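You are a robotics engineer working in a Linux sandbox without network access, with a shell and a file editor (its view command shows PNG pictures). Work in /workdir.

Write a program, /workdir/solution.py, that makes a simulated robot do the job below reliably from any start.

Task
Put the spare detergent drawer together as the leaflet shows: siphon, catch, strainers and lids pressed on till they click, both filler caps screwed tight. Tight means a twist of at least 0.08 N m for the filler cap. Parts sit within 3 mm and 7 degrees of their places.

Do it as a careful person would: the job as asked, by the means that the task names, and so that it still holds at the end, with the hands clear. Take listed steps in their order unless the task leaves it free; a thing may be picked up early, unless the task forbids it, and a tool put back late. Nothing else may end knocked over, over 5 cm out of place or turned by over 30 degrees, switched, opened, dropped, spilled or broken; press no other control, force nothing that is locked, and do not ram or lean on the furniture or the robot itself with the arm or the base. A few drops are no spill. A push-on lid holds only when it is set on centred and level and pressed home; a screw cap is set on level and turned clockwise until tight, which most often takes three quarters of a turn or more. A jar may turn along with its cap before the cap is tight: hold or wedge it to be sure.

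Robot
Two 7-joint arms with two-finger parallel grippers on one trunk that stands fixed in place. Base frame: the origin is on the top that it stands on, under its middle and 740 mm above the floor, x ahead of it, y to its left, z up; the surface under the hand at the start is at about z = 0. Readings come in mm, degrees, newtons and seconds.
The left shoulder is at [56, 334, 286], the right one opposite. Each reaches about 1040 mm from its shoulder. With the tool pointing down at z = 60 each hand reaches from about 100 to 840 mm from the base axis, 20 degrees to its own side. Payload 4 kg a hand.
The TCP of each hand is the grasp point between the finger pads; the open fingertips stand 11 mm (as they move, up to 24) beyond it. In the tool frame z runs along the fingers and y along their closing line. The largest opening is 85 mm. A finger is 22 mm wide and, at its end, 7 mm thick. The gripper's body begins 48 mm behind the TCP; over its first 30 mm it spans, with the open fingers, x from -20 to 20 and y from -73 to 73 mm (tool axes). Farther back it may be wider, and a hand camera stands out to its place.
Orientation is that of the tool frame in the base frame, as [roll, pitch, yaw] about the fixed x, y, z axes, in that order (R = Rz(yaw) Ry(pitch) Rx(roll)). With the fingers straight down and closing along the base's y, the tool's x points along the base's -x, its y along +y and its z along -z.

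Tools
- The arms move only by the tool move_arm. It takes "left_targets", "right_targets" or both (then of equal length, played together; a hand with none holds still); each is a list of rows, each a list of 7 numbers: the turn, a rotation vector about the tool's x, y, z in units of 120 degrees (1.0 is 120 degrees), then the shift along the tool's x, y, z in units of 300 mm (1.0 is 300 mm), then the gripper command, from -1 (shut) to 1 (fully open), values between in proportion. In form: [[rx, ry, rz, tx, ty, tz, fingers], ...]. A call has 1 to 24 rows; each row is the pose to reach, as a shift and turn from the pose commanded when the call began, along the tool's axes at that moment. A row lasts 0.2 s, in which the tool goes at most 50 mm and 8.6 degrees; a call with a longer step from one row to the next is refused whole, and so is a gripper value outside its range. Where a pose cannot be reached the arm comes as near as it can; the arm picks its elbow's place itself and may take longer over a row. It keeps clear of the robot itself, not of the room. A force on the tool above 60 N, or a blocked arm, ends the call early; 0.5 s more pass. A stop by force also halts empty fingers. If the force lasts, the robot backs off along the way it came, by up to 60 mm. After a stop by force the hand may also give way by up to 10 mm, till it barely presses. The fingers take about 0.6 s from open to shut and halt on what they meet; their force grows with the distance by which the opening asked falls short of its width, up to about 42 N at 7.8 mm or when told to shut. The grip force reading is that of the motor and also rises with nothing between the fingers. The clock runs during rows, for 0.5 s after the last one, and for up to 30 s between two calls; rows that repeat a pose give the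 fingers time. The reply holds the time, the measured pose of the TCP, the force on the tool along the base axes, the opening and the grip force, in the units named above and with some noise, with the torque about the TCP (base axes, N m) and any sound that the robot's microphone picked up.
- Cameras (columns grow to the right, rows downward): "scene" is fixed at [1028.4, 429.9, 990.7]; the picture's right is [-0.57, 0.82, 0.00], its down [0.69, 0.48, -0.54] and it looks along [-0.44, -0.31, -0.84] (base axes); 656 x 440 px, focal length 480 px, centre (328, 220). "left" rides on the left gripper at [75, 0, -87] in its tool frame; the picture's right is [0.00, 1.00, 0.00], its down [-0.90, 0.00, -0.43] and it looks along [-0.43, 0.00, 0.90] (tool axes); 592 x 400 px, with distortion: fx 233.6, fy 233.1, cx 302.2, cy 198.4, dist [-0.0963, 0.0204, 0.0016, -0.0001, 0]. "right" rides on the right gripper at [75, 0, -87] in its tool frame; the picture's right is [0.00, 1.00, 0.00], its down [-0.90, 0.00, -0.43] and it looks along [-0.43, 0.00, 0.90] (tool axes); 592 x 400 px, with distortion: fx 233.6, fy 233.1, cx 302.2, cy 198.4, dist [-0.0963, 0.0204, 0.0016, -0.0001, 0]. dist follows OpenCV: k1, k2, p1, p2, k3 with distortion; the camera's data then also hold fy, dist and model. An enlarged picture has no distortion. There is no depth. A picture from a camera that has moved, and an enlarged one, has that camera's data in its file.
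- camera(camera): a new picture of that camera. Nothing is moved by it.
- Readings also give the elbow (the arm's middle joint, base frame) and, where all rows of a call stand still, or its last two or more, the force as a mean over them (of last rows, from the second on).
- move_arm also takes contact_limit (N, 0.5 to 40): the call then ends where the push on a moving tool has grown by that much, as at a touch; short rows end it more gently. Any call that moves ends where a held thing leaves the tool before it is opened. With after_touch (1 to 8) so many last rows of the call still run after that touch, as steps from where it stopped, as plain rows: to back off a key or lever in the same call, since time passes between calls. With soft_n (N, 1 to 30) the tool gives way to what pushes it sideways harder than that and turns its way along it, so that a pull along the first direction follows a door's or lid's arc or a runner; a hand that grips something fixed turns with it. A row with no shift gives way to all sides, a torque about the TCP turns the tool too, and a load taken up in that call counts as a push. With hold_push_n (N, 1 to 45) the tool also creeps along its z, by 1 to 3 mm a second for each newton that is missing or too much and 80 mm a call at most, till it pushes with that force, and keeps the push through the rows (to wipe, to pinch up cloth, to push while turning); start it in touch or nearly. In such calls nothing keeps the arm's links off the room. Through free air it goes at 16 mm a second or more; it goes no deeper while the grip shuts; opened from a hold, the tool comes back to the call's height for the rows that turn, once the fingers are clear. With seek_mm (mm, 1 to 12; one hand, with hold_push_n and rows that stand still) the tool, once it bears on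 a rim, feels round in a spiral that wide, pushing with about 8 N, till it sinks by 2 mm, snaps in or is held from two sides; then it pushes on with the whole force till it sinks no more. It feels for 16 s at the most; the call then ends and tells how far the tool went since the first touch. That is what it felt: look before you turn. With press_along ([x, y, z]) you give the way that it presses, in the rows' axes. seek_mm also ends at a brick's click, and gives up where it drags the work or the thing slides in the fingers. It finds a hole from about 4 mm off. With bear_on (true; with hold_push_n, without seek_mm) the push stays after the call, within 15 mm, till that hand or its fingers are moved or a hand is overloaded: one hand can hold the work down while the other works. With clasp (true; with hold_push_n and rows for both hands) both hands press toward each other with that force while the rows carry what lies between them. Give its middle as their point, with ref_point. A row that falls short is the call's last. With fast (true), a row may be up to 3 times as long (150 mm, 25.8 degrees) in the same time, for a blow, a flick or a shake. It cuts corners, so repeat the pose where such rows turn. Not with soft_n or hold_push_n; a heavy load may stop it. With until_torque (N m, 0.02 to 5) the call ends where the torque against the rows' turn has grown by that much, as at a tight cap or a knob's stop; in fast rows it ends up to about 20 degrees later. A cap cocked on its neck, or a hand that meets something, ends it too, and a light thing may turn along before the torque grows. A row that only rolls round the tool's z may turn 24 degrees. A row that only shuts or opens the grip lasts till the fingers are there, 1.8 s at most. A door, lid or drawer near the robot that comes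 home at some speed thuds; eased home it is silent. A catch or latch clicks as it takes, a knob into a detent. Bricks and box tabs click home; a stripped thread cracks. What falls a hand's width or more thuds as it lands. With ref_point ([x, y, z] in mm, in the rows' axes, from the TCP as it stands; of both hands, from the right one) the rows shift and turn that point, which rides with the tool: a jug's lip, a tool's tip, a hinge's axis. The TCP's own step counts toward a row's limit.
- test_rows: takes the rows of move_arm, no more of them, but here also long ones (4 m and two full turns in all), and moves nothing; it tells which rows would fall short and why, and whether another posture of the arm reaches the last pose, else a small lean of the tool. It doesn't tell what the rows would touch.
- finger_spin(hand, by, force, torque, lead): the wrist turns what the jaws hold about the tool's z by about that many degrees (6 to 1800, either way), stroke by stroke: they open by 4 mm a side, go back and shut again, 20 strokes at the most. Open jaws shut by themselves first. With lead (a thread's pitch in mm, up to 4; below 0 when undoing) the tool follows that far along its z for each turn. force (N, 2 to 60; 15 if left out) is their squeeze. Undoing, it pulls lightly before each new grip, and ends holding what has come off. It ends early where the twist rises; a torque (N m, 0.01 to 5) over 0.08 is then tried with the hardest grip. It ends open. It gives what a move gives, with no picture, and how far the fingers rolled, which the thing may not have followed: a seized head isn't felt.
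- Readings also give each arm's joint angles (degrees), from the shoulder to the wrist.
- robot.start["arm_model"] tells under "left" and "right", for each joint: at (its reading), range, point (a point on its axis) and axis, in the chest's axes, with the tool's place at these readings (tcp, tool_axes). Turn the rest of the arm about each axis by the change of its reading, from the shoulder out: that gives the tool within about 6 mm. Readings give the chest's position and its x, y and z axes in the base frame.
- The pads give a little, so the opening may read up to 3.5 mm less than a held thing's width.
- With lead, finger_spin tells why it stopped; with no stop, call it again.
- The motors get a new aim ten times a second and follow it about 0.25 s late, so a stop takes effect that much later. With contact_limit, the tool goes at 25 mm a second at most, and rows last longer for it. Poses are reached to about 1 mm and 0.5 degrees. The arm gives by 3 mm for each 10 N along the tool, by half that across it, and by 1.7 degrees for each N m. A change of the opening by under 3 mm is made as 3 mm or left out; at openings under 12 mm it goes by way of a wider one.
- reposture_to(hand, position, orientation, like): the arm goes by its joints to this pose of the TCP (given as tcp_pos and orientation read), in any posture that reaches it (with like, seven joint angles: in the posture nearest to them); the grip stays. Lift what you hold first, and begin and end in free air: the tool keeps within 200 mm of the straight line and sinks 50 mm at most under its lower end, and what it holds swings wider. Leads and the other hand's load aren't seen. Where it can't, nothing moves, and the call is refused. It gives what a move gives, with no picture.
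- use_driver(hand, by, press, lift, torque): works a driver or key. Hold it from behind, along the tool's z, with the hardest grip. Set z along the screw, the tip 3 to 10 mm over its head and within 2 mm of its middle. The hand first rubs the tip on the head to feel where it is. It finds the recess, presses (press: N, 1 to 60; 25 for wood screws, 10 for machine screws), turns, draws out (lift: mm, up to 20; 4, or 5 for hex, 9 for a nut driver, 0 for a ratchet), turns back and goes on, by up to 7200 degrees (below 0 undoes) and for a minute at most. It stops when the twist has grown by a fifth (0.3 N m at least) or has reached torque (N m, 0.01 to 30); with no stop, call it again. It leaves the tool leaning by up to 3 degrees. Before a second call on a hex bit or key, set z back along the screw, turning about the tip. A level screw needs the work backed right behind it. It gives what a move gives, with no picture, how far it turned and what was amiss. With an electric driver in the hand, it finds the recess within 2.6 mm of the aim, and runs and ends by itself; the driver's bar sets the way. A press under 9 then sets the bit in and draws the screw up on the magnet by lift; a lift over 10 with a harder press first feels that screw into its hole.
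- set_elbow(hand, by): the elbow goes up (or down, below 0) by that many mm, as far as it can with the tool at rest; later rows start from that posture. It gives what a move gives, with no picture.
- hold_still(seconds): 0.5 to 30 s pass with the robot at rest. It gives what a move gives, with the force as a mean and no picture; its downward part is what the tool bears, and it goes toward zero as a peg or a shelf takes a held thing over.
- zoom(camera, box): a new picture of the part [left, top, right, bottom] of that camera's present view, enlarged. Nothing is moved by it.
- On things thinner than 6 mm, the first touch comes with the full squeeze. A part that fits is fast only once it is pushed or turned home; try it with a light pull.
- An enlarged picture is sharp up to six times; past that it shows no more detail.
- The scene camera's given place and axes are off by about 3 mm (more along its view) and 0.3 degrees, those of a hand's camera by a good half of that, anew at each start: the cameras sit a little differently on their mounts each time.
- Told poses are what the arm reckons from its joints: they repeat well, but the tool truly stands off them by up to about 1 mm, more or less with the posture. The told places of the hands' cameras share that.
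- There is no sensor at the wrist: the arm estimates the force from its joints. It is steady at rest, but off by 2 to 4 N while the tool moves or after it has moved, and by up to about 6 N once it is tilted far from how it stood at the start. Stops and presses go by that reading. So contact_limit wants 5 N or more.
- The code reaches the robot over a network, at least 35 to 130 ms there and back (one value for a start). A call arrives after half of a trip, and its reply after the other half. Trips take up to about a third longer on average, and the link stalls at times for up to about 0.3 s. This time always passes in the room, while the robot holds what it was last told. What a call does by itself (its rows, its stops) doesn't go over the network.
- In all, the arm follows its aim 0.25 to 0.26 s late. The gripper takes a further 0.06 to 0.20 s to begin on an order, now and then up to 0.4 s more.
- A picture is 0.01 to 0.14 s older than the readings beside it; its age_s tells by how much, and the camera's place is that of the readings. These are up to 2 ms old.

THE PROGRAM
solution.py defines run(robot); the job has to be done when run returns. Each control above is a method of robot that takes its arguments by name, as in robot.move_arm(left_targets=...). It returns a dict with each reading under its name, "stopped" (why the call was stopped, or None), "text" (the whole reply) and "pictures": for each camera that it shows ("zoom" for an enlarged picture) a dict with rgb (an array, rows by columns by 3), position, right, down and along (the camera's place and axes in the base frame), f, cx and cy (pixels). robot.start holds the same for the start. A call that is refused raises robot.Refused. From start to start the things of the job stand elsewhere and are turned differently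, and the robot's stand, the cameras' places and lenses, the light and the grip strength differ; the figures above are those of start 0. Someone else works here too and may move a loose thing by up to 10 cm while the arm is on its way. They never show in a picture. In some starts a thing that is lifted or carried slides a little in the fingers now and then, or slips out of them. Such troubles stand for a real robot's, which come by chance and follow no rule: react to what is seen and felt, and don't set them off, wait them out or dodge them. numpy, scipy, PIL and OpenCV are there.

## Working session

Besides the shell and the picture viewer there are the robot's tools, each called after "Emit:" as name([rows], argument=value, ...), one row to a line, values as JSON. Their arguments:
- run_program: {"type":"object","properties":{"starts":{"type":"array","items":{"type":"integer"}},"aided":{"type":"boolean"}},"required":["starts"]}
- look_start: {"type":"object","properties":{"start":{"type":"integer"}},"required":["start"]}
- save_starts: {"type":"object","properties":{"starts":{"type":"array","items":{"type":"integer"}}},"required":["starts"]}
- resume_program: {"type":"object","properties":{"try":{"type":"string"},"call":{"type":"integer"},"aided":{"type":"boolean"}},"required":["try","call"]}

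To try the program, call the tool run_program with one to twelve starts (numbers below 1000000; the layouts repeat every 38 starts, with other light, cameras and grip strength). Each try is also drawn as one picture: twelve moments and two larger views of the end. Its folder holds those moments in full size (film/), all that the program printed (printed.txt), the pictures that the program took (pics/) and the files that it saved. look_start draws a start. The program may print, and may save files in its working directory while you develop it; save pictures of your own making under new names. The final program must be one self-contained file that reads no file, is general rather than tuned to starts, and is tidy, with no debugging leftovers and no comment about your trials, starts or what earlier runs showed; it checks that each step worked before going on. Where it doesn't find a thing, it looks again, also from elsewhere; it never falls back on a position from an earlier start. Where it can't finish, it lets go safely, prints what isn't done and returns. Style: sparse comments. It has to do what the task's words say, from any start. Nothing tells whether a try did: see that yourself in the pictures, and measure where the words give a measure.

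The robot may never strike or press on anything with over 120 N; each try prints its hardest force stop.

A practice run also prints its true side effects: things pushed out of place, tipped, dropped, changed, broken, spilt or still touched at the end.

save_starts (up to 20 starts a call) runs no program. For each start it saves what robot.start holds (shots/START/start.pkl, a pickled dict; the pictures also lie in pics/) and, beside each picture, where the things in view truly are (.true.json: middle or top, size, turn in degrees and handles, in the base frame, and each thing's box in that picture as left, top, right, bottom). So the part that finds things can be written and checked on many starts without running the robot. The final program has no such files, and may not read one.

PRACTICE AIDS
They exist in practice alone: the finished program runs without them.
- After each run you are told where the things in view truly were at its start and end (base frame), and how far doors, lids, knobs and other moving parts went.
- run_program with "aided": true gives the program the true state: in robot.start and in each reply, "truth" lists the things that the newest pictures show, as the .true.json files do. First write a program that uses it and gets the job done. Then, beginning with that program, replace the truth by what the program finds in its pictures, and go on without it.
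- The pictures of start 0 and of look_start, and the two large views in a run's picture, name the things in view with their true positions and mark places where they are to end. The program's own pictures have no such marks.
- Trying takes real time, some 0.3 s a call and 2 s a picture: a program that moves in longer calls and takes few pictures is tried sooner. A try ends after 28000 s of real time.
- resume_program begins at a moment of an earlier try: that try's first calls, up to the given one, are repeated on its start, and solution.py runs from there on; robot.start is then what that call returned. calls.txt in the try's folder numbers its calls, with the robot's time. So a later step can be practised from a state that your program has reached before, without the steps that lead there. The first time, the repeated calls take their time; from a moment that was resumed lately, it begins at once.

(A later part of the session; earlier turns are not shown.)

```bash
cd /workdir && cat src/g_search.py src/h_sight.py
```

```text
# ---------------------------------------------------------------- spotting things by their colour

SIGHT = 750.0  # mm within which a hand's camera is trusted to find a part


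def table_grid(step, x=(-160, 1100), y=(-1100, 1100)):
    return np.stack(np.meshgrid(np.arange(*x, step), np.arange(*y, step), 0.0), -1).reshape(-1, 3)


def table_balance(view):
    """The gains that make the table grey 100; it is colder than the pale things on it."""
    spots = table_grid(10, (100, 560), (-450, 450))
    colours = view.colours(view.project(spots[view.sees(spots)])[0], 1.5)
    a, b = chroma(colours)
    plain = np.hypot(a - np.median(a), b - np.median(b)) < 0.2
    low, high = np.percentile((a - b)[plain], (10, 45))
    return 100 / np.median(colours[plain & (a - b >= low) & (a - b <= high)], 0)


def probes(shape, eye, depth, count=28):
    """Pairs of points just inside and just outside a shape's outline."""
    at, _, out, length, rim = shape.edges_from(eye)
    pairs = at[:, None] + out[:, None] * [[-depth], [depth]]
    covered = shape.hides(eye, (2 * pairs - eye).reshape(-1, 3), slack=0).reshape(-1, 2)
    run = np.cumsum(length * (rim & covered[:, 0] & ~covered[:, 1]) + 1e-9)
    return pairs[np.searchsorted(run, (np.arange(count) + 0.5) / count * run[-1])]


def probe_depth(kind):
    return max(3.0, kind.shape.reach / 14)


@functools.cache
def probe_table(kind, way):
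    """The probes of a thing that lies in one of its ways, for all slopes and bearings of the line of sight."""
    rest, shape = kind.rests[way], kind.coloured
    eyes = [[shape.middle + 700 * rest[:3, :3].T @ turn(Z, bearing) @ turn(Y, slope) @ Z
             for bearing in range(10, 370, 20)] for slope in range(7, 75, 15)]
    return apply(rest, [[probes(shape, eye, probe_depth(kind)) for eye in row] for row in eyes]).astype(np.float32)


def sample(image, pixels):
    flat = np.asarray(pixels, np.float32).reshape(-1, 2)
    rows = np.resize(flat, (len(flat) // 1000 + 1, 1000, 2))
    return cv2.remap(image, rows, None, cv2.INTER_LINEAR, borderValue=np.nan).ravel()[:len(flat)].reshape(pixels.shape[:-1])


def clearness(likeness, needed):
    """How evenly the pairs of probes have the colour inside and not outside; hidden probes are NaN."""
    worth = np.clip(3 * (likeness[..., 0] - likeness[..., 1]), 0, 1)
    count = np.isfinite(worth).sum(-1)
    mean, square = (np.nansum(worth ** k, -1) / np.maximum(count, 1) for k in (1, 2))
    return (mean - 0.5 * np.sqrt(np.maximum(square - mean ** 2, 0))) * np.clip(count / needed, 0, 1) ** 1.5


def uncovered(view, others):
    """The pixels that show the table or things not yet known."""
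    pixels = np.stack(np.meshgrid(*(np.arange(1, n, 3) for n in view.size)), -1)
    seen = view.sees(view.on_level(pixels.reshape(-1, 2), 2), others).reshape(pixels.shape[:2])
    seen = cv2.resize(seen.astype(np.uint8), view.size, interpolation=cv2.INTER_NEAREST)
    return cv2.erode(seen, np.ones((3, 3))) > 0


def colour_map(kind, view, mask):
    """How much each pixel has a kind's colour, and the same averaged over the kind's size."""
    size = kind.shape.reach * view.f / view.eye[2]
    likeness = kind.tint(cv2.GaussianBlur(view.rgb, (0, 0), 0.22 * probe_depth(kind)))
    if kind.tint is white:
        levels = np.clip(np.where(mask, likeness, 0) * 100 + 100, 0, 255).astype(np.uint8)
        likeness -= cv2.medianBlur(levels, 2 * min(int(1.5 * size), 100) + 1) / np.float32(100) - 1
    likeness = np.clip(likeness, 0, 1)
    return np.where(mask, likeness, np.nan), cv2.GaussianBlur(np.minimum(likeness, 0.4) * mask, (0, 0), 0.4 * size)


def sightings(kind, views, masks, ways=1, most=8, level=0.0):
    """Poses on a level at which the views show a kind's colour in its outline, the clearest first."""
    depth, reach = probe_depth(kind), kind.shape.reach
    maps = [colour_map(kind, view, mask) for view, mask in zip(views, masks)]
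    spots = table_grid(1.3 * depth) + level * Z
    spots = spots[np.min([np.linalg.norm(spots - view.eye, axis=1) for view in views], 0) < SIGHT + reach]
    if not len(spots):
        return []
    middles = spots + apply(kind.rests[0], kind.shape.middle)
    mass = np.nansum([sample(blobs, view.project(middles)[0]) for view, (_, blobs) in zip(views, maps)], 0)
    spots = spots[np.argsort(-mass)[:np.clip((mass > 0.04).sum(), 1, 5000)]].astype(np.float32)
    found = []
    for way, rest in enumerate(kind.rests[:ways]):
        period = 360 / kind.turns if abs(rest[2, 2]) > 0.99 else 360
        yaws = np.linspace(0, period, 1 if period < 20 else int(period * reach / (80 * depth)), endpoint=False)
        sights = [unit(view.eye - spots - apply(rest, kind.shape.middle)) for view in views]
        scores = []
        for yaw in yaws:
            samples = []
            for view, sight, (likeness, _) in zip(views, sights, maps):
                slope = np.minimum(np.degrees(np.arccos(sight[:, 2])) // 15, 4).astype(int)
                bearing = ((np.degrees(np.arctan2(sight[:, 1], sight[:, 0])) - yaw) // 20 % 18).astype(int)
                pairs = probe_table(kind, way)[slope, bearing].reshape(len(spots), -1, 3) @ turn(Z, -yaw)
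                samples.append(sample(likeness, view.project(pairs + spots[:, None])[0]))
            scores.append(clearness(np.concatenate(samples, 1).reshape(len(spots), -1, 2), 10 + 10 * len(views)))
        scores = np.array(scores)
        for _ in range(most):
            k, i = np.unravel_index(scores.argmax(), scores.shape)
            if scores[k, i] < 0.2:
                break
            found.append((scores[k, i], pose(turn(Z, yaws[k]), spots[i]) @ rest))
            alike = np.abs((yaws - yaws[k] + period / 2) % period - period / 2) < 45
            close = np.linalg.norm(spots - spots[i], axis=1) < reach
            scores[close & (alike[:, None] | (scores < 0.6 * scores[k, i]))] = 0
    return [T for _, T in sorted(found, key=lambda pair: -pair[0])[:most]]


def stands_out(kind, T, views, others):
    """How clearly the views show a kind's colour within its outline at a pose."""
    samples = []
    for view in views:
        pairs = apply(T, probes(kind.coloured, apply(inverse(T), view.eye), 0.7 * probe_depth(kind), 40))
        pixels = view.project(pairs)[0]
        seen = view.sees(pairs[:, 0], others) & view.sees(view.on_level(pixels[:, 1], pairs[:, 1, 2].min() - 1), others)
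        samples.append(np.where(seen[:, None], kind.tint(view.colours(pixels, 1.5)), np.nan))
    return clearness(np.concatenate(samples), 10 + 12 * len(views))


def hollowness(kind, T, view, others):
    """How much darker a view shows a thing's mouth than its rim; NaN where it does not show them."""
    pairs, facing = apply(T, kind.mouth), np.sign(kind.mouth[0, 0, 2] - 1) * T[:3, 2]
    pairs = pairs[view.sees(pairs[:, 0], others) & view.sees(pairs[:, 1], others)
                  & (unit(view.eye - pairs[:, 1]) @ facing > 0.3)]
    if len(pairs) < 12:
        return np.nan
    levels = np.log(view.colours(view.project(pairs)[0], 1).sum(-1) + 20)
    return np.median(levels[:, 0] - levels[:, 1])


# ---------------------------------------------------------------- getting about

class Motion:
    def __init__(self, robot):
        self.robot = robot
        self.hands = left, right = Hand(robot, 'left'), Hand(robot, 'right')
        left.other, right.other = right, left
        self.leaflet, self.tray, self.block, self.parts = the_things()
        self.things = [self.tray, self.block] + self.parts
        self.room = Room(self.hands, self.leaflet, self.things)

    def rise(self, hand, height=TRAVEL):
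        lift = height - lowest(hand.boxes().at(hand.T))[0]
        goal = shifted(hand.aim, lift * Z)
        if lift > 2 and (reply := hand.feel(goal))['stopped']:
            hand.expect(reply, goal)

    def travel(self, hand, T, q, then=None):
        """Go through free air to a tool pose; the other arm makes way for it and for the pose that follows."""
        room, q = self.room, hand.arm.follow(q, T, 6)[0]
        if np.abs(q - hand.q).max() < 6 and hand.is_at(T, 25):
            return hand.move(T)
        ends = q if then is None else np.r_[q, hand.arm.follow(q, then, 6)[0]]
        meeting = hand.other.load is not None
        free = meeting or hand.body(ends).gap(room.other_arm(hand, 25)).min() > 15
        way = room.route(hand, q[0]) if free else None
        for entangled in (False, True):
            if way is None and entangled:
                self.make_way(hand, room.other_arm(hand, 0))
            if way is None and not meeting:
                self.make_way(hand.other, hand.body(np.r_[np.linspace(hand.q, q[0], 4)[1:3], ends]).flat())
            if way is None and (entangled or not meeting):
                way = room.route(hand, q[0])
        if way is None:
            hand.missed.append(T)
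            raise Trouble(f'the {hand.name} hand has no free way')
        try:
            for posture in way:
                hand.swing(posture)
        except Trouble:
            hand.missed.append(T)
            raise

    def make_way(self, hand, avoid):
        for refuge in self.room.refuges(hand, avoid)[:5]:
            way = self.room.route(hand, refuge)
            if way is not None:
                for posture in way:
                    hand.swing(posture)
                return


# ---------------------------------------------------------------- finding and measuring

def levelled(T):
    return pose(turn(Z, np.degrees(np.arctan2(T[1, 0], T[0, 0]))), np.r_[T[:2, 3], 0])


def around(shape, T, margin):
    return apply(T, shape.middle + CORNERS * ((shape.high - shape.low) / 2 + margin))


class Sight(Motion):
    SHARP = 0.48  # the score of edges that show a known thing even in a shadow

    def measure(self, thing, views, prior, start=None, **options):
        """Fit a thing's shape to some views, the other known things being in the way."""
        start = thing.T if start is None else start
        found = fit(thing.shape, start, views, prior, thing.kind.tint, self.room.screens([thing]), **options)
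        if thing.kind.turns > 4:
            middle = apply(found.T, thing.shape.middle)
            R = aligned(start[:3, 2], found.T[:3, 2]) @ start[:3, :3]
            found.T = pose(R, middle - R @ thing.shape.middle)
        return found

    def is_reversed(self, thing, found, views):
        """Whether a thing's mouth is not at the end where a fit has it."""
        if thing.kind.mouth is None or found.score < 0.3:
            return False
        own, other = (hollowness(thing.kind, T, views[0], self.room.screens([thing]))
                      for T in (found.T, found.T @ thing.kind.flip))
        return own < 0.1 or other > (0.25 if thing.tumbled else 0.35)

    def settled(self, thing, T, eye):
        """The nearest way to lie on the table, or on what is underneath, in the same line of sight."""
        middle, turns = apply(T, thing.shape.middle), (T @ thing.kind.symmetries)[:, :3, :3]
        rest, R = max(itertools.product(thing.kind.rests, turns), key=lambda pair: pair[0][2, :3] @ pair[1][2])
        R = aligned(R @ rest[2, :3], Z) @ R
        levels = np.arange(0, max(lowest(thing.shape.boxes.at(T))[0], 0) + 6, 0.25)
        inside = balls(middle * (1, 1, 0) + levels[:, None, None] * Z, 0).gap(self.room.obstacles(thing, clutter=False)) < 0
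        height = levels[inside].max(initial=0) + apply(rest, thing.shape.middle)[2]
        return pose(R, middle + (height - middle[2]) * (eye - middle) / (eye - middle)[2] - R @ thing.shape.middle)

    def locate(self, thing, views, start, doubt, **options):
        """Fit a thing that lies near a pose; one that has tumbled may also lean on other things."""
        shift = doubt * probe_depth(thing.kind)
        flat = spread((shift, shift, 0.2), (0.2, 0.2, 50 * shift / thing.shape.reach))
        fits = [self.measure(thing, views, flat, start, **options)]
        if not thing.tumbled:
            return fits[0]
        fits += [self.measure(thing, views, spread((shift, shift, lean), 1.5 * lean), start) for lean in (2, 9)]
        fits.sort(key=lambda found: -found.score)
        lying = self.measure(thing, views, flat, self.settled(thing, fits[0].T, views[0].eye))
        for found in fits:
            boxes = thing.shape.boxes.at(found.T)
            leans = -8 < boxes.gap(self.room.obstacles(thing))[0] < 3 and lowest(boxes)[0] > -5
            if leans and found.score > lying.score + 0.08 + 0.1 * (np.abs(found.T - lying.T)[2] < (0.15, 0.15, 0.15, 5)).all():
                return found
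        return lying

    def identify(self, thing, views, start, doubt=1.3, **options):
        """Measure a thing that lies near a pose, and rate the result by edges and colour."""
        found = self.locate(thing, views, start, doubt, **options)
        if self.is_reversed(thing, found, views):
            found = self.locate(thing, views, found.T @ thing.kind.flip, 0.6)
            found.score *= 0.5 if self.is_reversed(thing, found, views) else 1
        found.worth = found.score * stands_out(thing.kind, found.T, views, self.room.screens([thing]))
        return found

    def calibrate(self, hand):
        """Find how the camera sits on its mount from where it sees the open finger pads."""
        pads = pad_shape(85)
        views = [hand.look(apply(hand.T, solid.points * (1.3, 1, 1) + 3 * s * Y))
                 for solid, s in zip(pads.solids, (1, -1))]
        links = Shape([block(30, (44 * s, 63 * s), (-50, -28)) for s in (1, -1)], step=20)
        for view in views:
            view.blockers = [(links, hand.T)]
        found = max((fit(pads, hand.T @ pose(p=(x, 0, z)), views, spread(1.5, 0.1))
                     for x in (-2, 2) for z in (-5, -2.5, 0, 2.5, 5)), key=lambda found: found.score)
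        hand.calibrated = found.score > 0.7
        if hand.calibrated:
            hand.mount = inverse(views[0].told) @ hand.T @ inverse(found.T) @ views[0].T

    def overview(self):
        """Whole pictures from all three cameras."""
        height, width = self.robot.start['pictures']['scene']['rgb'].shape[:2]
        picture = self.robot.zoom(camera='scene', box=[0, 0, width, height])['pictures']['zoom']
        arms = [piece for hand in self.hands for piece in hand.blockers()]
        scene = View(picture, blockers=arms, balance=table_balance(View(picture, blockers=arms)))
        return [hand.look() for hand in self.hands] + [scene]

    def find_large(self):
        views = self.overview()
        for thing in (self.leaflet, self.tray):
            if not thing.known:
                masks = [uncovered(view, self.room.screens()) for view in views]
                guesses = sightings(thing.kind, views, masks, most=12)
                fits = [self.identify(thing, views, T, wobble=3.0) for T in guesses]
                best = max((found for found in fits if found.score > 0.43), key=lambda found: found.worth, default=None)
                if best is None or best.worth < LIKELY:
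                    return
                thing.put(best.T)
                thing.trust = 1.0
                self.room.take_in(thing)

    def check_ends(self, views):
        """Settle which way round the tray stands by its fittings alone."""
        tray, prior = self.tray, spread((3, 3, 0), (0, 0, 1.5))
        ways = [self.measure(tray, views, prior, tray.T @ pose(turn(Z, angle)), wobble=1.0).T for angle in (0, 180)]
        screens = self.room.screens([tray])
        tray.put(max(ways, key=lambda T: fit(tray_fittings(), T, views, spread(0.3), None, screens + [(tray.shape, T)], 1.0).score))

    def guesses(self, thing, whole, mask):
        """Poses at which a view may show a thing; one that has tumbled may lie in any way, and on other things."""
        if not thing.tumbled:
            return sightings(thing.kind, [whole], [mask])
        unlike = [t for t in self.things if t.kind.tint is not thing.kind.tint and t is not self.block]
        mask = uncovered(whole, self.room.screens(unlike))
        spot = functools.partial(sightings, thing.kind, [whole], [mask], len(thing.kind.rests))
        raised, others = [T for level in (25, 45, 66) for T in spot(4, level)], self.room.obstacles(clutter=False)
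        return spot(10) + [T for T in raised if thing.shape.boxes.at(T).gap(others)[0] < 12]

    def scan(self, hand, whole, things):
        """Find things in a hand's view, the large ones first; those that were known are found anew or lost."""
        close_up = functools.cache(lambda x, y, z, size: hand.look(np.array([x, y, z]) + CORNERS * (size, size, 20)))
        for group in ([t for t in things if t.shape.reach > 60], [t for t in things if t.shape.reach <= 60]):
            former = [(thing, thing.T, thing.trust) for thing in group if thing.known]
            guesses = [(thing, twisted(T, np.r_[0, 0, 0, 0, 0, angle], thing.middle))
                       for thing, T, _ in former for angle in (0, np.pi)]
            for thing in group:
                thing.forget()
            mask = uncovered(whole, self.room.screens()) if group else None
            for thing in {thing.kind: thing for thing in group}.values():
                guesses += [(thing, T) for T in self.guesses(thing, whole, mask)]
            fits = []
            for thing, T in guesses:
                centre = np.round(apply(T, thing.shape.middle) / 20) * 20
                view = close_up(*centre, 50 if thing.shape.reach <= 60 else 110)
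                fits.append((self.identify(thing, [view], T), thing.kind))
            for found, kind in sorted(fits, key=lambda pair: -pair[0].worth * pair[0].seen ** 0.5):
                thing = next((t for t in group if t.kind is kind and not t.known), None)
                knocked = thing and thing.tumbled and found.worth > SURE
                others = self.room.obstacles(*(t for t in self.things if knocked and t.kind.tint is not kind.tint), clutter=False)
                overlap = -kind.shape.boxes.at(found.T).gap(others)[0]
                before = sum(trust for old, T, trust in former if old.kind is kind
                             and np.linalg.norm(apply(T, kind.shape.middle) - apply(found.T, kind.shape.middle)) < 8)
                if thing and overlap < 8 and (found.worth > LIKELY or before > SURE and found.score > self.SHARP):
                    thing.put(found.T)
                    thing.trust = before + found.worth
                    self.room.take_in(thing)

    def lookout(self, spots, weights, heights):
        """The free hand, tool pose and posture that bring most of some weighted spots into view."""
        room, random, choices = self.room, np.random.default_rng(int(weights.sum() * 1e3)), []
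        for hand in (hand for hand in self.hands if hand.load is None):
            count = 400
            tools = np.tile(np.eye(4), (count, 1, 1))
            tools[:, :3, :3] = Rotation.from_euler('xyz', random.uniform((160, -20, 0), (200, 20, 360), (count, 3)),
                                                   degrees=True).as_matrix()
            tools[:, :2, 3] = spots[random.choice(len(spots), count, p=weights / weights.sum()), :2]
            tools[:, :3, 3] += np.c_[random.normal(0, 150, (count, 2)), random.uniform(*heights, count)]
            gripper = hand.boxes().at(tools)
            cost, q = room.postures(hand, tools)
            cost[np.minimum(gripper.gap(room.tall()), room.wall_gap(gripper, False)) < 18] = np.inf
            view, screens = View(hand.lens), room.screens()
            for k in np.flatnonzero(cost < 4)[:25]:
                view.T, view.blockers = tools[k] @ CAMERA, hand.blockers(q[k]) + hand.other.blockers()
                gain = weights @ self.in_sight(view, spots, screens)
                choices.append((gain / (8 + cost[k] + np.abs(q[k] - hand.q).max() / 25), hand, tools[k], q[k]))
        if not choices:
            raise Trouble('there is no place to look from')
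        return max(choices, key=lambda choice: choice[0])[1:]

    def in_sight(self, view, spots, screens):
        """How well a view shows each spot, from 0 to 1."""
        seen = view.sees(spots, screens) & view.inside(view.project(spots)[0], 25)
        return seen * np.clip((SIGHT - np.linalg.norm(spots - view.eye, axis=1)) / 250, 0, 1)

    def search(self, wanted, centre, radius, heights, views):
        """Look from one new place after another, adding to the views so far, until the wanted things are found."""
        spots = table_grid(40) + 10 * Z
        weights = 1 / (1 + (np.linalg.norm(spots - centre, axis=1) / radius) ** 4)
        weights *= np.min([np.linalg.norm(spots - hand.arm.shoulder, axis=1) for hand in self.hands], 0) < 1050
        for attempt in range(16):
            if all(thing.trust > SURE for thing in wanted):
                break
            screens = self.room.screens()
            unseen = weights * np.prod([1 - 0.8 * self.in_sight(view, spots, screens) for view in views], 0)
            unseen *= 1 if any(not thing.known for thing in wanted) else 0.01
            for thing in (t for t in wanted if t.known and t.trust <= SURE):
                unseen += 2 * (np.linalg.norm((spots - thing.middle)[:, :2], axis=1) < thing.shape.reach + 40)
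            hand, T, q = self.lookout(spots, unseen * (1 + 1e-3 * attempt), heights)
            try:
                self.travel(hand, T, q)
            except Trouble:
                continue
            views.append(self.look_round(hand))
            for thing in wanted:
                if thing.tumbled and thing.trust < SURE - 0.025 * attempt:
                    thing.forget()
                thing.tumbled |= attempt > 6 and not thing.known
        if not all(thing.known for thing in wanted):
            raise Trouble('not found: ' + ', '.join(thing.name for thing in wanted if not thing.known))

    def look_round(self, hand):
        if not hand.calibrated and hand.opening > 84:
            self.calibrate(hand)
        view = hand.look()
        if not self.tray.known:
            self.find_large()
        else:
            doubtful = [t for t in self.things if t.known and t.trust <= SURE and t.base is None
                        and self.in_sight(view, around(t.shape, t.T, 0), self.room.screens([t])).mean() > 0.3]
            self.scan(hand, view, [t for t in self.things if not t.known] + doubtful)
        return view

    def survey(self):
        """Find everything on the table."""
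        for hand in self.hands:
            hand.set_fingers(85)
            hand.feel(shifted(hand.T, max(420 - hand.T[2, 3], 0) * Z))
            hand.balance = table_balance(hand.look())
            self.calibrate(hand)
        self.find_large()
        self.search([self.tray], np.mean([hand.T[:3, 3] for hand in self.hands], 0) * (1, 1, 0), 450, (330, 440), [])
        views = [self.look_round(hand) for hand in self.hands]
        with contextlib.suppress(Trouble):  # what is missing is looked for again when it is needed
            self.search(self.parts, self.tray.middle, 450, (330, 440), views)
        self.check_ends(views)
        for view in views:
            self.note_clutter(view)
        for a, b in itertools.combinations(self.parts, 2):
            if a.kind is b.kind and a.known and b.known and (a.middle - b.middle) @ (a.home - b.home)[:3, 3] < 0:
                a.local, b.local = b.local, a.local

    def note_clutter(self, view):
        """Keep clear of whatever else is brightly coloured; wood and floor tiles are not."""
        spots = table_grid(25) + 20 * Z
        pixels = view.project(spots)[0]
        mask = cv2.erode(uncovered(view, self.room.screens()).astype(np.float32), np.ones((13, 13)))
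        gaudy = (chroma(view.colours(pixels, 2.5))[1] > 0.25) & (sample(mask, pixels) > 0.5)
        gaudy &= (self.in_sight(view, spots, ()) > 0) & (balls(spots[:, None], 0).gap(self.room.obstacles(), 40.0) > 25)
        if gaudy.any():
            self.room.clutter.append(balls(spots[gaudy], 24))

    def check_load(self, hand):
        """See how the held part sits in the fingers: as it was taken, unless it has clearly slid."""
        part, axes = hand.load, hand.T[:3, :3]
        views, start = [hand.look(around(part.shape, part.T, 10))], hand.T @ part.gripped
        firm = spread((1.2, 0.3, 0.15), (0.5, 1.2, 0.5), axes @ np.c_[np.cross(Y, part.sure), Y, part.sure])
        found = self.measure(part, views, firm, start)
        fall = unit(-Z + axes[:, 1] * axes[2, 1])
        for doubt, good in ((1, 0.85), (3, 0.5)):
            if found.score < good:
                prior = np.c_[spread((doubt, 0.3, doubt), (1, 8 * doubt, 1), axes), np.r_[4 * fall, 0, 0, 0]]
                slid = self.measure(part, views, prior, start)
                if slid.score > found.score + 0.12:
                    found, part.gripped = slid, inverse(hand.T) @ slid.T
        if found.score < 0.3:
            raise Trouble(f'the {part.name} does not sit in the fingers as it should')
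        self.note_hold(part, found, views)

    def note_hold(self, part, found, views):
        part.put(found.T, part.base)
        if self.is_reversed(part, found, views):
            part.put(self.measure(part, views, spread(0.5, 0.3), found.T @ part.kind.flip).T, part.base)
            part.gripped = part.local
            raise Trouble(f'the {part.name} is the other way round')

    def built(self):
        """The things that make up the drawer so far, and their shape in the tray's frame."""
        built = [t for t in self.things if t.fast or t is self.tray]
        return built, Shape.joined([(t.shape, (inverse(self.tray.T) @ t.T)[:3, 3]) for t in built])

    def check_drawer(self, hand, part):
        """Measure the drawer as far as it is built, and then what the part goes on."""
        tray, parent, mouth = self.tray, part.parent, part.home[:3, 3] + part.entry * Z
        views = [hand.look(mouth + CORNERS * (size, size, 10)) for size in (110, 45)]
        built, drawer = self.built()
        screens, best = self.room.screens(built), Fit(tray.T)
        for shift, swing in ((1.5, 0.7), (8, 5)):
            prior = spread((shift, shift, 0.5), (0.15, 0.15, swing))
            found = fit(drawer, levelled(tray.T), views, prior, white if len(built) < 4 else None, screens)
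            best = found if found.score > best.score + 0.05 else best
            if best.score > 0.55:
                break
        if best.score < 0.35:
            views, prior = self.overview(), spread((12, 12, 0), (0, 0, 8))
            starts = [shifted(tray.T, step) for step in table_grid(35, (-105, 106), (-105, 106))]
            fits = [fit(drawer, levelled(T), views, prior, None, screens, wobble=3.0) for T in starts]
            tray.put(max(fits, key=lambda found: found.score).T)
            raise Trouble('the drawer is not where it was')
        tray.put(best.T)
        if parent is not tray:
            found = self.measure(parent, views, spread((0.5, 0.5, 0.1), (0, 0, 0.2)))
            if found.score > 0.5:
                tray.put(found.T @ inverse(parent.T) @ tray.T)
```

```bash
cd /workdir && cat src/f_plan.py
```

```text
# ---------------------------------------------------------------- free space and routes

TRAVEL = 98.0  # height that clears every part
OVERHEAD = Boxes(*zip(block(3000, (-150, 2000), (810, 1500)).box))
SWIVELS = np.array([-50.0, -30, -15, 0, 15, 30, 50])


def lowest(boxes):
    return -boxes.beyond(-Z[None])[:, 0]


class Room:
    """What is known to stand in the way."""

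    def __init__(self, hands, leaflet, things):
        self.hands, self.leaflet, self.things = hands, leaflet, things
        self.clutter, self.table = [], [hand.arm.shoulder[:2] for hand in hands]
        lean = turn(Y, -13.8)
        mast = [block((-118, 68), 58, (78, 102)), block((-230, -50), 160, (720, 920)),
                Solid(block(38, 38, (0, 680)).points @ lean.T + (-12, 0, 95), axes=lean)]
        self.mast = Shape(mast + [lathe([(110, 0), (110, 80)])], step=200)
        self.fixtures = Boxes(*zip(*(solid.box for solid in mast))) + balls([(0, 0, z) for z in (10, 35, 60)], 53)
        for hand in hands:
            column = [np.r_[hand.arm.shoulder[:2], z] for z in range(10, 240, 30)]
            self.fixtures += balls(column + [hand.arm.shoulder], [50] * len(column) + [70])
        self.floor_plan = np.empty((0, 2))
        for hand in hands:
            self.widen(hand.arm.shoulder[None], 110)
            self.widen(hand.body(hand.q).poses[0, :, :3, 3], 75)

    def widen(self, points, radius):
        """Walls lie outside the convex outline of all that stands in the room."""
        discs = (points[:, None, :2] + circle(2 * radius, 0, sides=12)[:, :2]).reshape(-1, 2)
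        hull = ConvexHull(np.r_[self.floor_plan, discs])
        self.floor_plan = hull.points[hull.vertices]
        self.outward, self.extent = np.c_[hull.equations[:, :2], np.zeros(len(hull.equations))], -hull.equations[:, 2]

    def take_in(self, thing):
        """A thing that lies on the table shows that there is table, and room round it."""
        if thing is self.leaflet:
            self.widen(apply(thing.T, thing.shape.corners), 1)
        elif thing.tumbled:
            back = self.leaflet.T[:3, 1]  # it may have rolled right up to the wall there
            excess = max(thing.middle @ back + 90 - (self.floor_plan @ back[:2]).max(), 0)
            if thing.trust > SURE:
                self.widen(thing.middle[None] - excess * back, 90)
        else:
            self.widen(thing.middle[None], 90 if thing.last_seen is not None else 130)
            self.table.append(thing.middle[:2])

    def wall_gap(self, boxes, bold=True):
        """The gap to that outline; if bold, it lies farther out on the side from which the leaflet is read."""
        leeway = 130 * (1 - self.outward @ self.leaflet.T[:3, 1]) if bold and self.leaflet.known else 0
        return (self.extent + leeway - boxes.beyond(self.outward)).min(1)

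    def tall(self):
        """The robot's own trunk, the leaflet, and the room above it, where a shelf may hang on the wall."""
        if not self.leaflet.known:
            return self.fixtures + OVERHEAD.at(pose(p=-1000 * Y))
        return self.fixtures + (self.leaflet.shape.boxes.at(np.eye(4), 6) + OVERHEAD).at(self.leaflet.T)

    def obstacles(self, *without, clutter=True):
        standing = [t for t in self.things if t.known and t not in without and t.base not in self.hands]
        return sum([t.shape.boxes.at(t.T) for t in standing] + self.clutter * clutter, self.tall())

    def screens(self, without=()):
        """The shapes and poses of what may hide a thing from a camera."""
        known = [t for t in self.things + [self.leaflet] if t.known and t not in without]
        return [(t.shape, t.T) for t in known] + [(self.mast, np.eye(4))]

    def gap(self, hand, q, fixed):
        body = hand.body(q)
        return np.minimum.reduce([body.gap(fixed), self.wall_gap(body) + 15, lowest(body) - 70])

    def other_arm(self, hand, margin):
        body = hand.other.body(hand.other.q)
        return Boxes(body.poses[0], body.half, body.margin + margin)

    def postures(self, hand, tools, ends=None):
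        """Cost and joint angles of the best posture for each tool pose, from which its end can be reached."""
        arm, count = hand.arm, len(tools)
        swivel = np.tile(SWIVELS, count)
        cost, q = 0.012 * np.abs(swivel), None
        for T in (tools,) if ends is None else (ends, tools):
            last, q = q, arm.postures(np.repeat(T, len(SWIVELS), 0), swivel)
            room = np.minimum(arm.room(q), np.minimum(q[:, 3], np.abs(q[:, 5])) - 6)
            cost += np.where(room < 4, np.inf, 0.004 * np.maximum(22 - room, 0) ** 2)
            cost[np.abs(q - (q if last is None else last))[:, 3:].max(1) > 60] = np.inf
            live = np.flatnonzero(np.isfinite(cost))
            if len(live):
                links = arm.links(q[live])[0]
                gap = np.minimum.reduce([links.gap(self.tall()), self.wall_gap(links), lowest(links) - 80])
                cost[live] += np.where(gap < 0, np.inf, 0.03 * np.maximum(15 - gap, 0) ** 2)
                cost[live] -= 0.03 * np.minimum(self.wall_gap(links, False), 0)
            risk = 0.012 * (30 - gripper_boxes(40).at(T).gap(self.fixtures, 30.0)) ** 2
            for missed in hand.missed:
                apart = np.linalg.norm(T[:, :3, 3] - missed[:3, 3], axis=1) / 70 + angle_between(T, missed) / 40
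                risk += 8 * np.exp(-apart ** 2)
            cost += np.repeat(risk, len(SWIVELS))
        cost += 0.004 * np.abs(q - hand.q).max(1)
        best = cost.reshape(count, -1).argmin(1) + len(SWIVELS) * np.arange(count)
        return cost[best], q[best]

    def route(self, hand, goal):
        """Postures to pass through on the way to the goal, or None: a lazy search over via points."""
        arm, fixed = hand.arm, self.obstacles() + self.other_arm(hand, 15)
        ends = np.array([hand.q, goal])
        end_gaps, end_tools = self.gap(hand, ends, fixed), arm.forward(ends)[2]
        if end_gaps[1] < -3:
            return None
        random = np.random.default_rng(0)
        raised = [arm.follow(ends, shifted(end_tools, height * Z), 6)[0] for height in (60, 150, 280)]
        between = ends[0] + random.uniform(size=(150, 1)) * (ends[1] - ends[0])
        between += random.normal(size=(150, 7)) * (20, 15, 15, 20, 20, 20, 15) - (0, 10, 0, 15, 0, 0, 0)
        vias = np.vstack(raised + [ends * (1, 0, 1, 0.8, 1, 1, 1), between])
        nodes = np.r_[ends, vias[(arm.room(vias) > 5) & (self.gap(hand, vias, fixed) > 14)][:45]]
        lengths = np.abs(nodes[:, None] - nodes).max(-1) + 20
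        checked = set()

        def is_clear(a, b):
            path = nodes[a] + np.linspace(0, 1, int(lengths[a, b] / 1.5))[:, None] * (nodes[b] - nodes[a])
            away = np.linalg.norm(arm.forward(path)[2][:, None, :3, 3] - end_tools[:, :3, 3], axis=-1)
            return (self.gap(hand, path, fixed) > np.minimum(14, (end_gaps - 2 + 0.15 * away).min(1))).all()

        while len(checked) < 200:
            before, chain = dijkstra(lengths, indices=0, return_predecessors=True)[1], [1]
            if before[1] < 0:
                break
            while chain[0]:
                chain.insert(0, before[chain[0]])
            for a, b in zip(chain, chain[1:]):
                if (a, b) not in checked:
                    checked.add((a, b))
                    if not is_clear(a, b):
                        lengths[a, b] = lengths[b, a] = 0
                        break
            else:
                return nodes[chain[1:]]
        return None

    def refuges(self, hand, avoid):
        """High postures of a hand, on its own side, that keep well away from some boxes; the nearest first."""
        random = np.random.default_rng(0)
        upright = random.uniform((-170, -20, 0, 20, 0, 50, 0), (170, 20, 0, 100, 0, 100, 0), (1500, 7))
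        q = hand.q + random.uniform(size=upright.shape) ** 0.7 * (upright - hand.q) * (1, 1, 1, 1, 1, 1, 0)
        q = q[hand.arm.room(q) > 10]
        q = q[(self.gap(hand, q, self.tall()) > 14) & (lowest(hand.body(q)) > 200)]
        gap = hand.body(q).gap(avoid, 120.0)
        side = hand.arm.forward(q)[2][:, 1, 3] * np.sign(hand.arm.shoulder[1])
        cost = np.abs(q - hand.q).max(1) - 1.2 * gap + 6 * np.maximum(25 - gap, 0) + 0.5 * np.maximum(120 - side, 0)
        return q[np.argsort(cost)]


# ---------------------------------------------------------------- choosing grasps

def cheapest(costs, count):
    order = np.argsort(costs)[:count]
    return order[np.isfinite(costs[order])]


def feasible(offers):
    return any(np.isfinite(offer.cost).any() for offer in offers)


class Offers:
    """For each grasp of a thing at a pose: what it costs a hand, over all symmetric turns of the thing."""

    def __init__(self, room, hand, thing, T, grasps, tilt_cost=0.025, most_tilt=61, squeeze=0.0):
        turns = T @ thing.kind.symmetries
        tools = turns[:, None] @ grasps.poses
        tilt = np.degrees(np.arccos(np.clip(-tools[..., 2, 2], -1, 1)))
        cost, rise = np.where(tilt < most_tilt, tilt_cost * tilt, np.inf), np.zeros(tilt.shape)
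        obstacles, slack = room.obstacles(thing), 0 if grasps is thing.kind.grasps else 2.5
        foot = lowest(thing.shape.boxes.at(turns)).max()
        for width in np.unique(grasps.widths):
            live = np.nonzero(np.isfinite(cost) & (grasps.widths == width))
            if len(live[0]):
                gripper = gripper_boxes(width).at(tools[live])
                low = lowest(gripper)
                gap = np.minimum(gripper.gap(obstacles), room.wall_gap(gripper) + 4 * slack)
                narrow = 1.5 * np.exp(-gap.clip(-3) / 2.5) + 8 * (gap < -slack)
                cost[live] += np.where(np.minimum(gap + squeeze, low - 0.2) < -slack, np.inf, narrow)
                rise[live] = TRAVEL - np.minimum(low, foot)
        live, self.q = np.nonzero(np.isfinite(cost)), np.zeros(cost.shape + (7,))
        if len(live[0]):
            extra, self.q[live] = room.postures(hand, shifted(tools[live], rise[live][:, None] * Z), tools[live])
            cost[live] += extra
        best = cost.argmin(0), np.arange(len(grasps.poses))
        self.hand, self.grasps, self.cost = hand, grasps, cost[best]
        self.turn, self.rise, self.q = thing.kind.symmetries[best[0]], rise[best], self.q[best]


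class Leg:
    """The next stretch of a part's way: which hand and grasp, and where it goes from there."""

    def __init__(self, cost, take, index, give=None, target=None, meeting=None):
        self.cost, self.take, self.index, self.give = cost, take, index, give
        self.target, self.meeting = target, meeting


class Planner:
    """Finds a way to a part's seat: straight, by way of the other hand, or by way of the table."""

    HANDOVER, RELAY, DEAD_END = 7.0, 12.0, 100.0

    def __init__(self, room, part, failures=0):
        self.room, self.part = room, part
        self.whims = np.random.default_rng(failures).uniform(0, min(failures, 4) * 1.5, len(part.kind.grasps.costs))
        self.seats = {hand: self.at_seat(hand, part.kind.grasps) for hand in room.hands}

    def takes(self):
        part = self.part
        return self.in_hand(part.base) if part.base in self.room.hands else self.at_rest(part.T, PLAY - LEAST_PLAY)

    def can_seat(self):
        return feasible(self.seats.values())

    def at_seat(self, hand, grasps):
        return Offers(self.room, hand, self.part, self.part.home, grasps, 0.08, 10 if self.part.joint == 'screw' else 55)

    def at_rest(self, T, squeeze=0.0):
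        offers = [Offers(self.room, hand, self.part, T, self.part.kind.grasps, squeeze=squeeze) for hand in self.room.hands]
        for offer in offers:
            offer.cost = offer.cost + offer.grasps.costs + self.whims
        return offers

    def in_hand(self, hand):
        """The grasp that a hand truly has, as an offer."""
        grasps = Grasps([(inverse(self.part.local), int(round(hand.opening)), 0.0)])
        return [types.SimpleNamespace(hand=hand, grasps=grasps, cost=np.zeros(1))]

    def next_leg(self, by_table=False):
        takes = self.takes
        best = self.onward(takes, True)
        least = min(take.cost.min() for take in takes)
        if by_table:
            best = min(filter(None, self.relays(takes, True)), key=lambda leg: leg.cost, default=best)
        elif best is None or best.cost > least + self.RELAY + 8:
            best = min(filter(None, [best, *self.relays(takes)]), key=lambda leg: leg.cost, default=None)
        if best is None or best.cost > self.DEAD_END:
            best = min(filter(None, [best, *self.relays(takes, True)]), key=lambda leg: leg.cost, default=None)
        if best is None:
            raise Trouble(f'there is no way to bring the {self.part.name} to its place')
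        return best

    def onward(self, takes, with_meeting):
        """The best leg that goes straight to the seat or into the other hand."""
        legs = []
        for take in takes:
            own = take.grasps is not self.part.kind.grasps
            give = self.at_seat(take.hand, take.grasps) if own else self.seats[take.hand]
            cost = take.cost + give.cost + 0.5 * take.grasps.costs
            legs.append(Leg(cost.min(), take, cost.argmin(), give))
        best = min(legs, key=lambda leg: leg.cost)
        pairs = sorted((pair for take in takes for pair in self.pairs(take)), key=lambda pair: pair[0])
        for cost, take, index, grasp, width in pairs[:10]:
            if cost >= best.cost:
                break
            meeting = self.meeting(take, index, grasp, width) if with_meeting else True
            if meeting:
                return Leg(cost, take, index, meeting=meeting)
        return best if np.isfinite(best.cost) else None

    def pairs(self, take):
        """Grasps for the two hands that leave each other room and do not quite face each other."""
        seat, turns = self.seats[take.hand.other], self.part.kind.symmetries
        turns = turns[::max(1, len(turns) // 4)] if len(take.cost) > 1 else turns
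        second = seat.cost + 1.5 * seat.grasps.costs + self.whims
        best = cheapest(second, 24)
        for width in np.unique(seat.grasps.widths[best]):
            rows = best[seat.grasps.widths[best] == width]
            grasps = (turns @ seat.grasps.poses[rows, None]).reshape(-1, 4, 4)
            for i in cheapest(take.cost, 24):
                own = take.grasps.poses[i]
                gap = gripper_boxes(width).at(grasps).gap(gripper_boxes(take.grasps.widths[i]).at(own))
                facing = np.degrees(np.arccos(np.clip(grasps[:, :3, 2] @ own[:3, 2], -1, 1)))
                cost = np.repeat(second[rows], len(turns)) + 3 * np.exp(-gap / 4) + 0.1 * np.maximum(facing - 125, 0)
                for k in np.flatnonzero((gap > 1.5) & (facing < 153)):
                    yield self.HANDOVER + take.cost[i] + cost[k], take, i, grasps[k], width

    def meeting(self, take, index, grasp, width):
        """Postures in which the second hand can come to its grasp on the part that the first one holds."""
        room, first, second = self.room, take.hand, take.hand.other
        own = take.grasps.poses[index]
        turns = Rotation.random(2500, random_state=0).as_matrix()
        turns = turns[((turns @ own[:3, 2])[:, 2] < -0.1) & ((turns @ grasp[:3, 2])[:, 2] < -0.1)]
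        if not len(turns):
            return None
        held = np.tile(np.eye(4), (len(turns), 1, 1))
        held[:, :3, :3] = turns
        held[:, :3, 3] = np.random.default_rng(0).uniform((170, -180, 150), (460, 180, 300), (len(turns), 3))
        giving, taking = held @ own, held @ grasp
        cost_a, qa = room.postures(first, giving, giving @ pose(p=-70 * Z))
        cost_b, qb = room.postures(second, taking @ pose(p=-70 * Z), taking)
        cost, obstacles = cost_a + cost_b + 0.01 * held[:, 2, 3], room.obstacles(self.part)
        for k in cheapest(cost, 60):
            a = gripper_boxes(take.grasps.widths[index]).at(giving[k]) + self.part.shape.boxes.at(held[k])
            b = gripper_boxes(width).at(taking[k])
            links_a, links_b = first.arm.links(qa[k])[0], second.arm.links(qb[k])[0]
            apart = min(links_b.gap(Boxes(links_a.poses[0], links_a.half, links_a.margin) + a), links_a.gap(b))
            if min(apart, (a + b).gap(obstacles), lowest(a + b) - 85, room.wall_gap(a + b)) > 15:
                return types.SimpleNamespace(giving=giving[k], first=qa[k], second=qb[k], grasp=grasp, width=width)
        return None

    def relays(self, takes, any_way=False):
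        """Legs that set the part down on a free spot from which it is easier to go on."""
        room, part = self.room, self.part
        footprint = Delaunay(np.array(room.table))
        spots = np.array(list(itertools.product(range(120, 640, 20), range(-440, 441, 20), [0])), float)
        spots = spots[footprint.find_simplex(spots[:, :2]) >= 0]
        space = balls(spots[:, None] + 20 * Z, 0).gap(room.obstacles(part), 150.0) - part.shape.reach
        far = np.max([np.linalg.norm(spots - hand.arm.shoulder * (1, 1, 0), axis=1) for hand in room.hands], 0)
        worth = np.where(space > -0.5 * part.shape.reach, np.minimum(space, 70) - 0.4 * np.maximum(far - 480, 0), -np.inf)
        lying = min(part.kind.rests, key=lambda rest: np.abs(rest[2, :3] @ part.kind.symmetries[:, :3, :3]
                                                             - part.T[2, :3]).sum(1).min())
        for _ in range(3):
            spot = spots[worth.argmax()]
            worth[np.linalg.norm(spots - spot, axis=1) < 110] = -np.inf
            for rest in (lying, *(r for r in part.kind.rests if r is not lying and (r[2, 2] > 0.99 or any_way))):
                for yaw in range(0, 360 // part.kind.turns if rest[2, 2] > 0.99 else 360, 60):
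                    T = pose(turn(Z, yaw), spot) @ rest
                    if part.shape.boxes.at(T).gap(room.obstacles(part))[0] > 12:
                        yield self.relay(takes, T)

    def relay(self, takes, T):
        legs = []
        for take in takes:
            give = Offers(self.room, take.hand, self.part, T, take.grasps)
            cost = take.cost + give.cost + self.RELAY
            legs.append(Leg(cost.min(), take, cost.argmin(), give, T))
        leg = min(legs, key=lambda leg: leg.cost)
        if not np.isfinite(leg.cost):
            return None
        rest = self.onward(self.at_rest(T), False)
        leg.cost += rest.cost if rest else self.DEAD_END
        return leg
```

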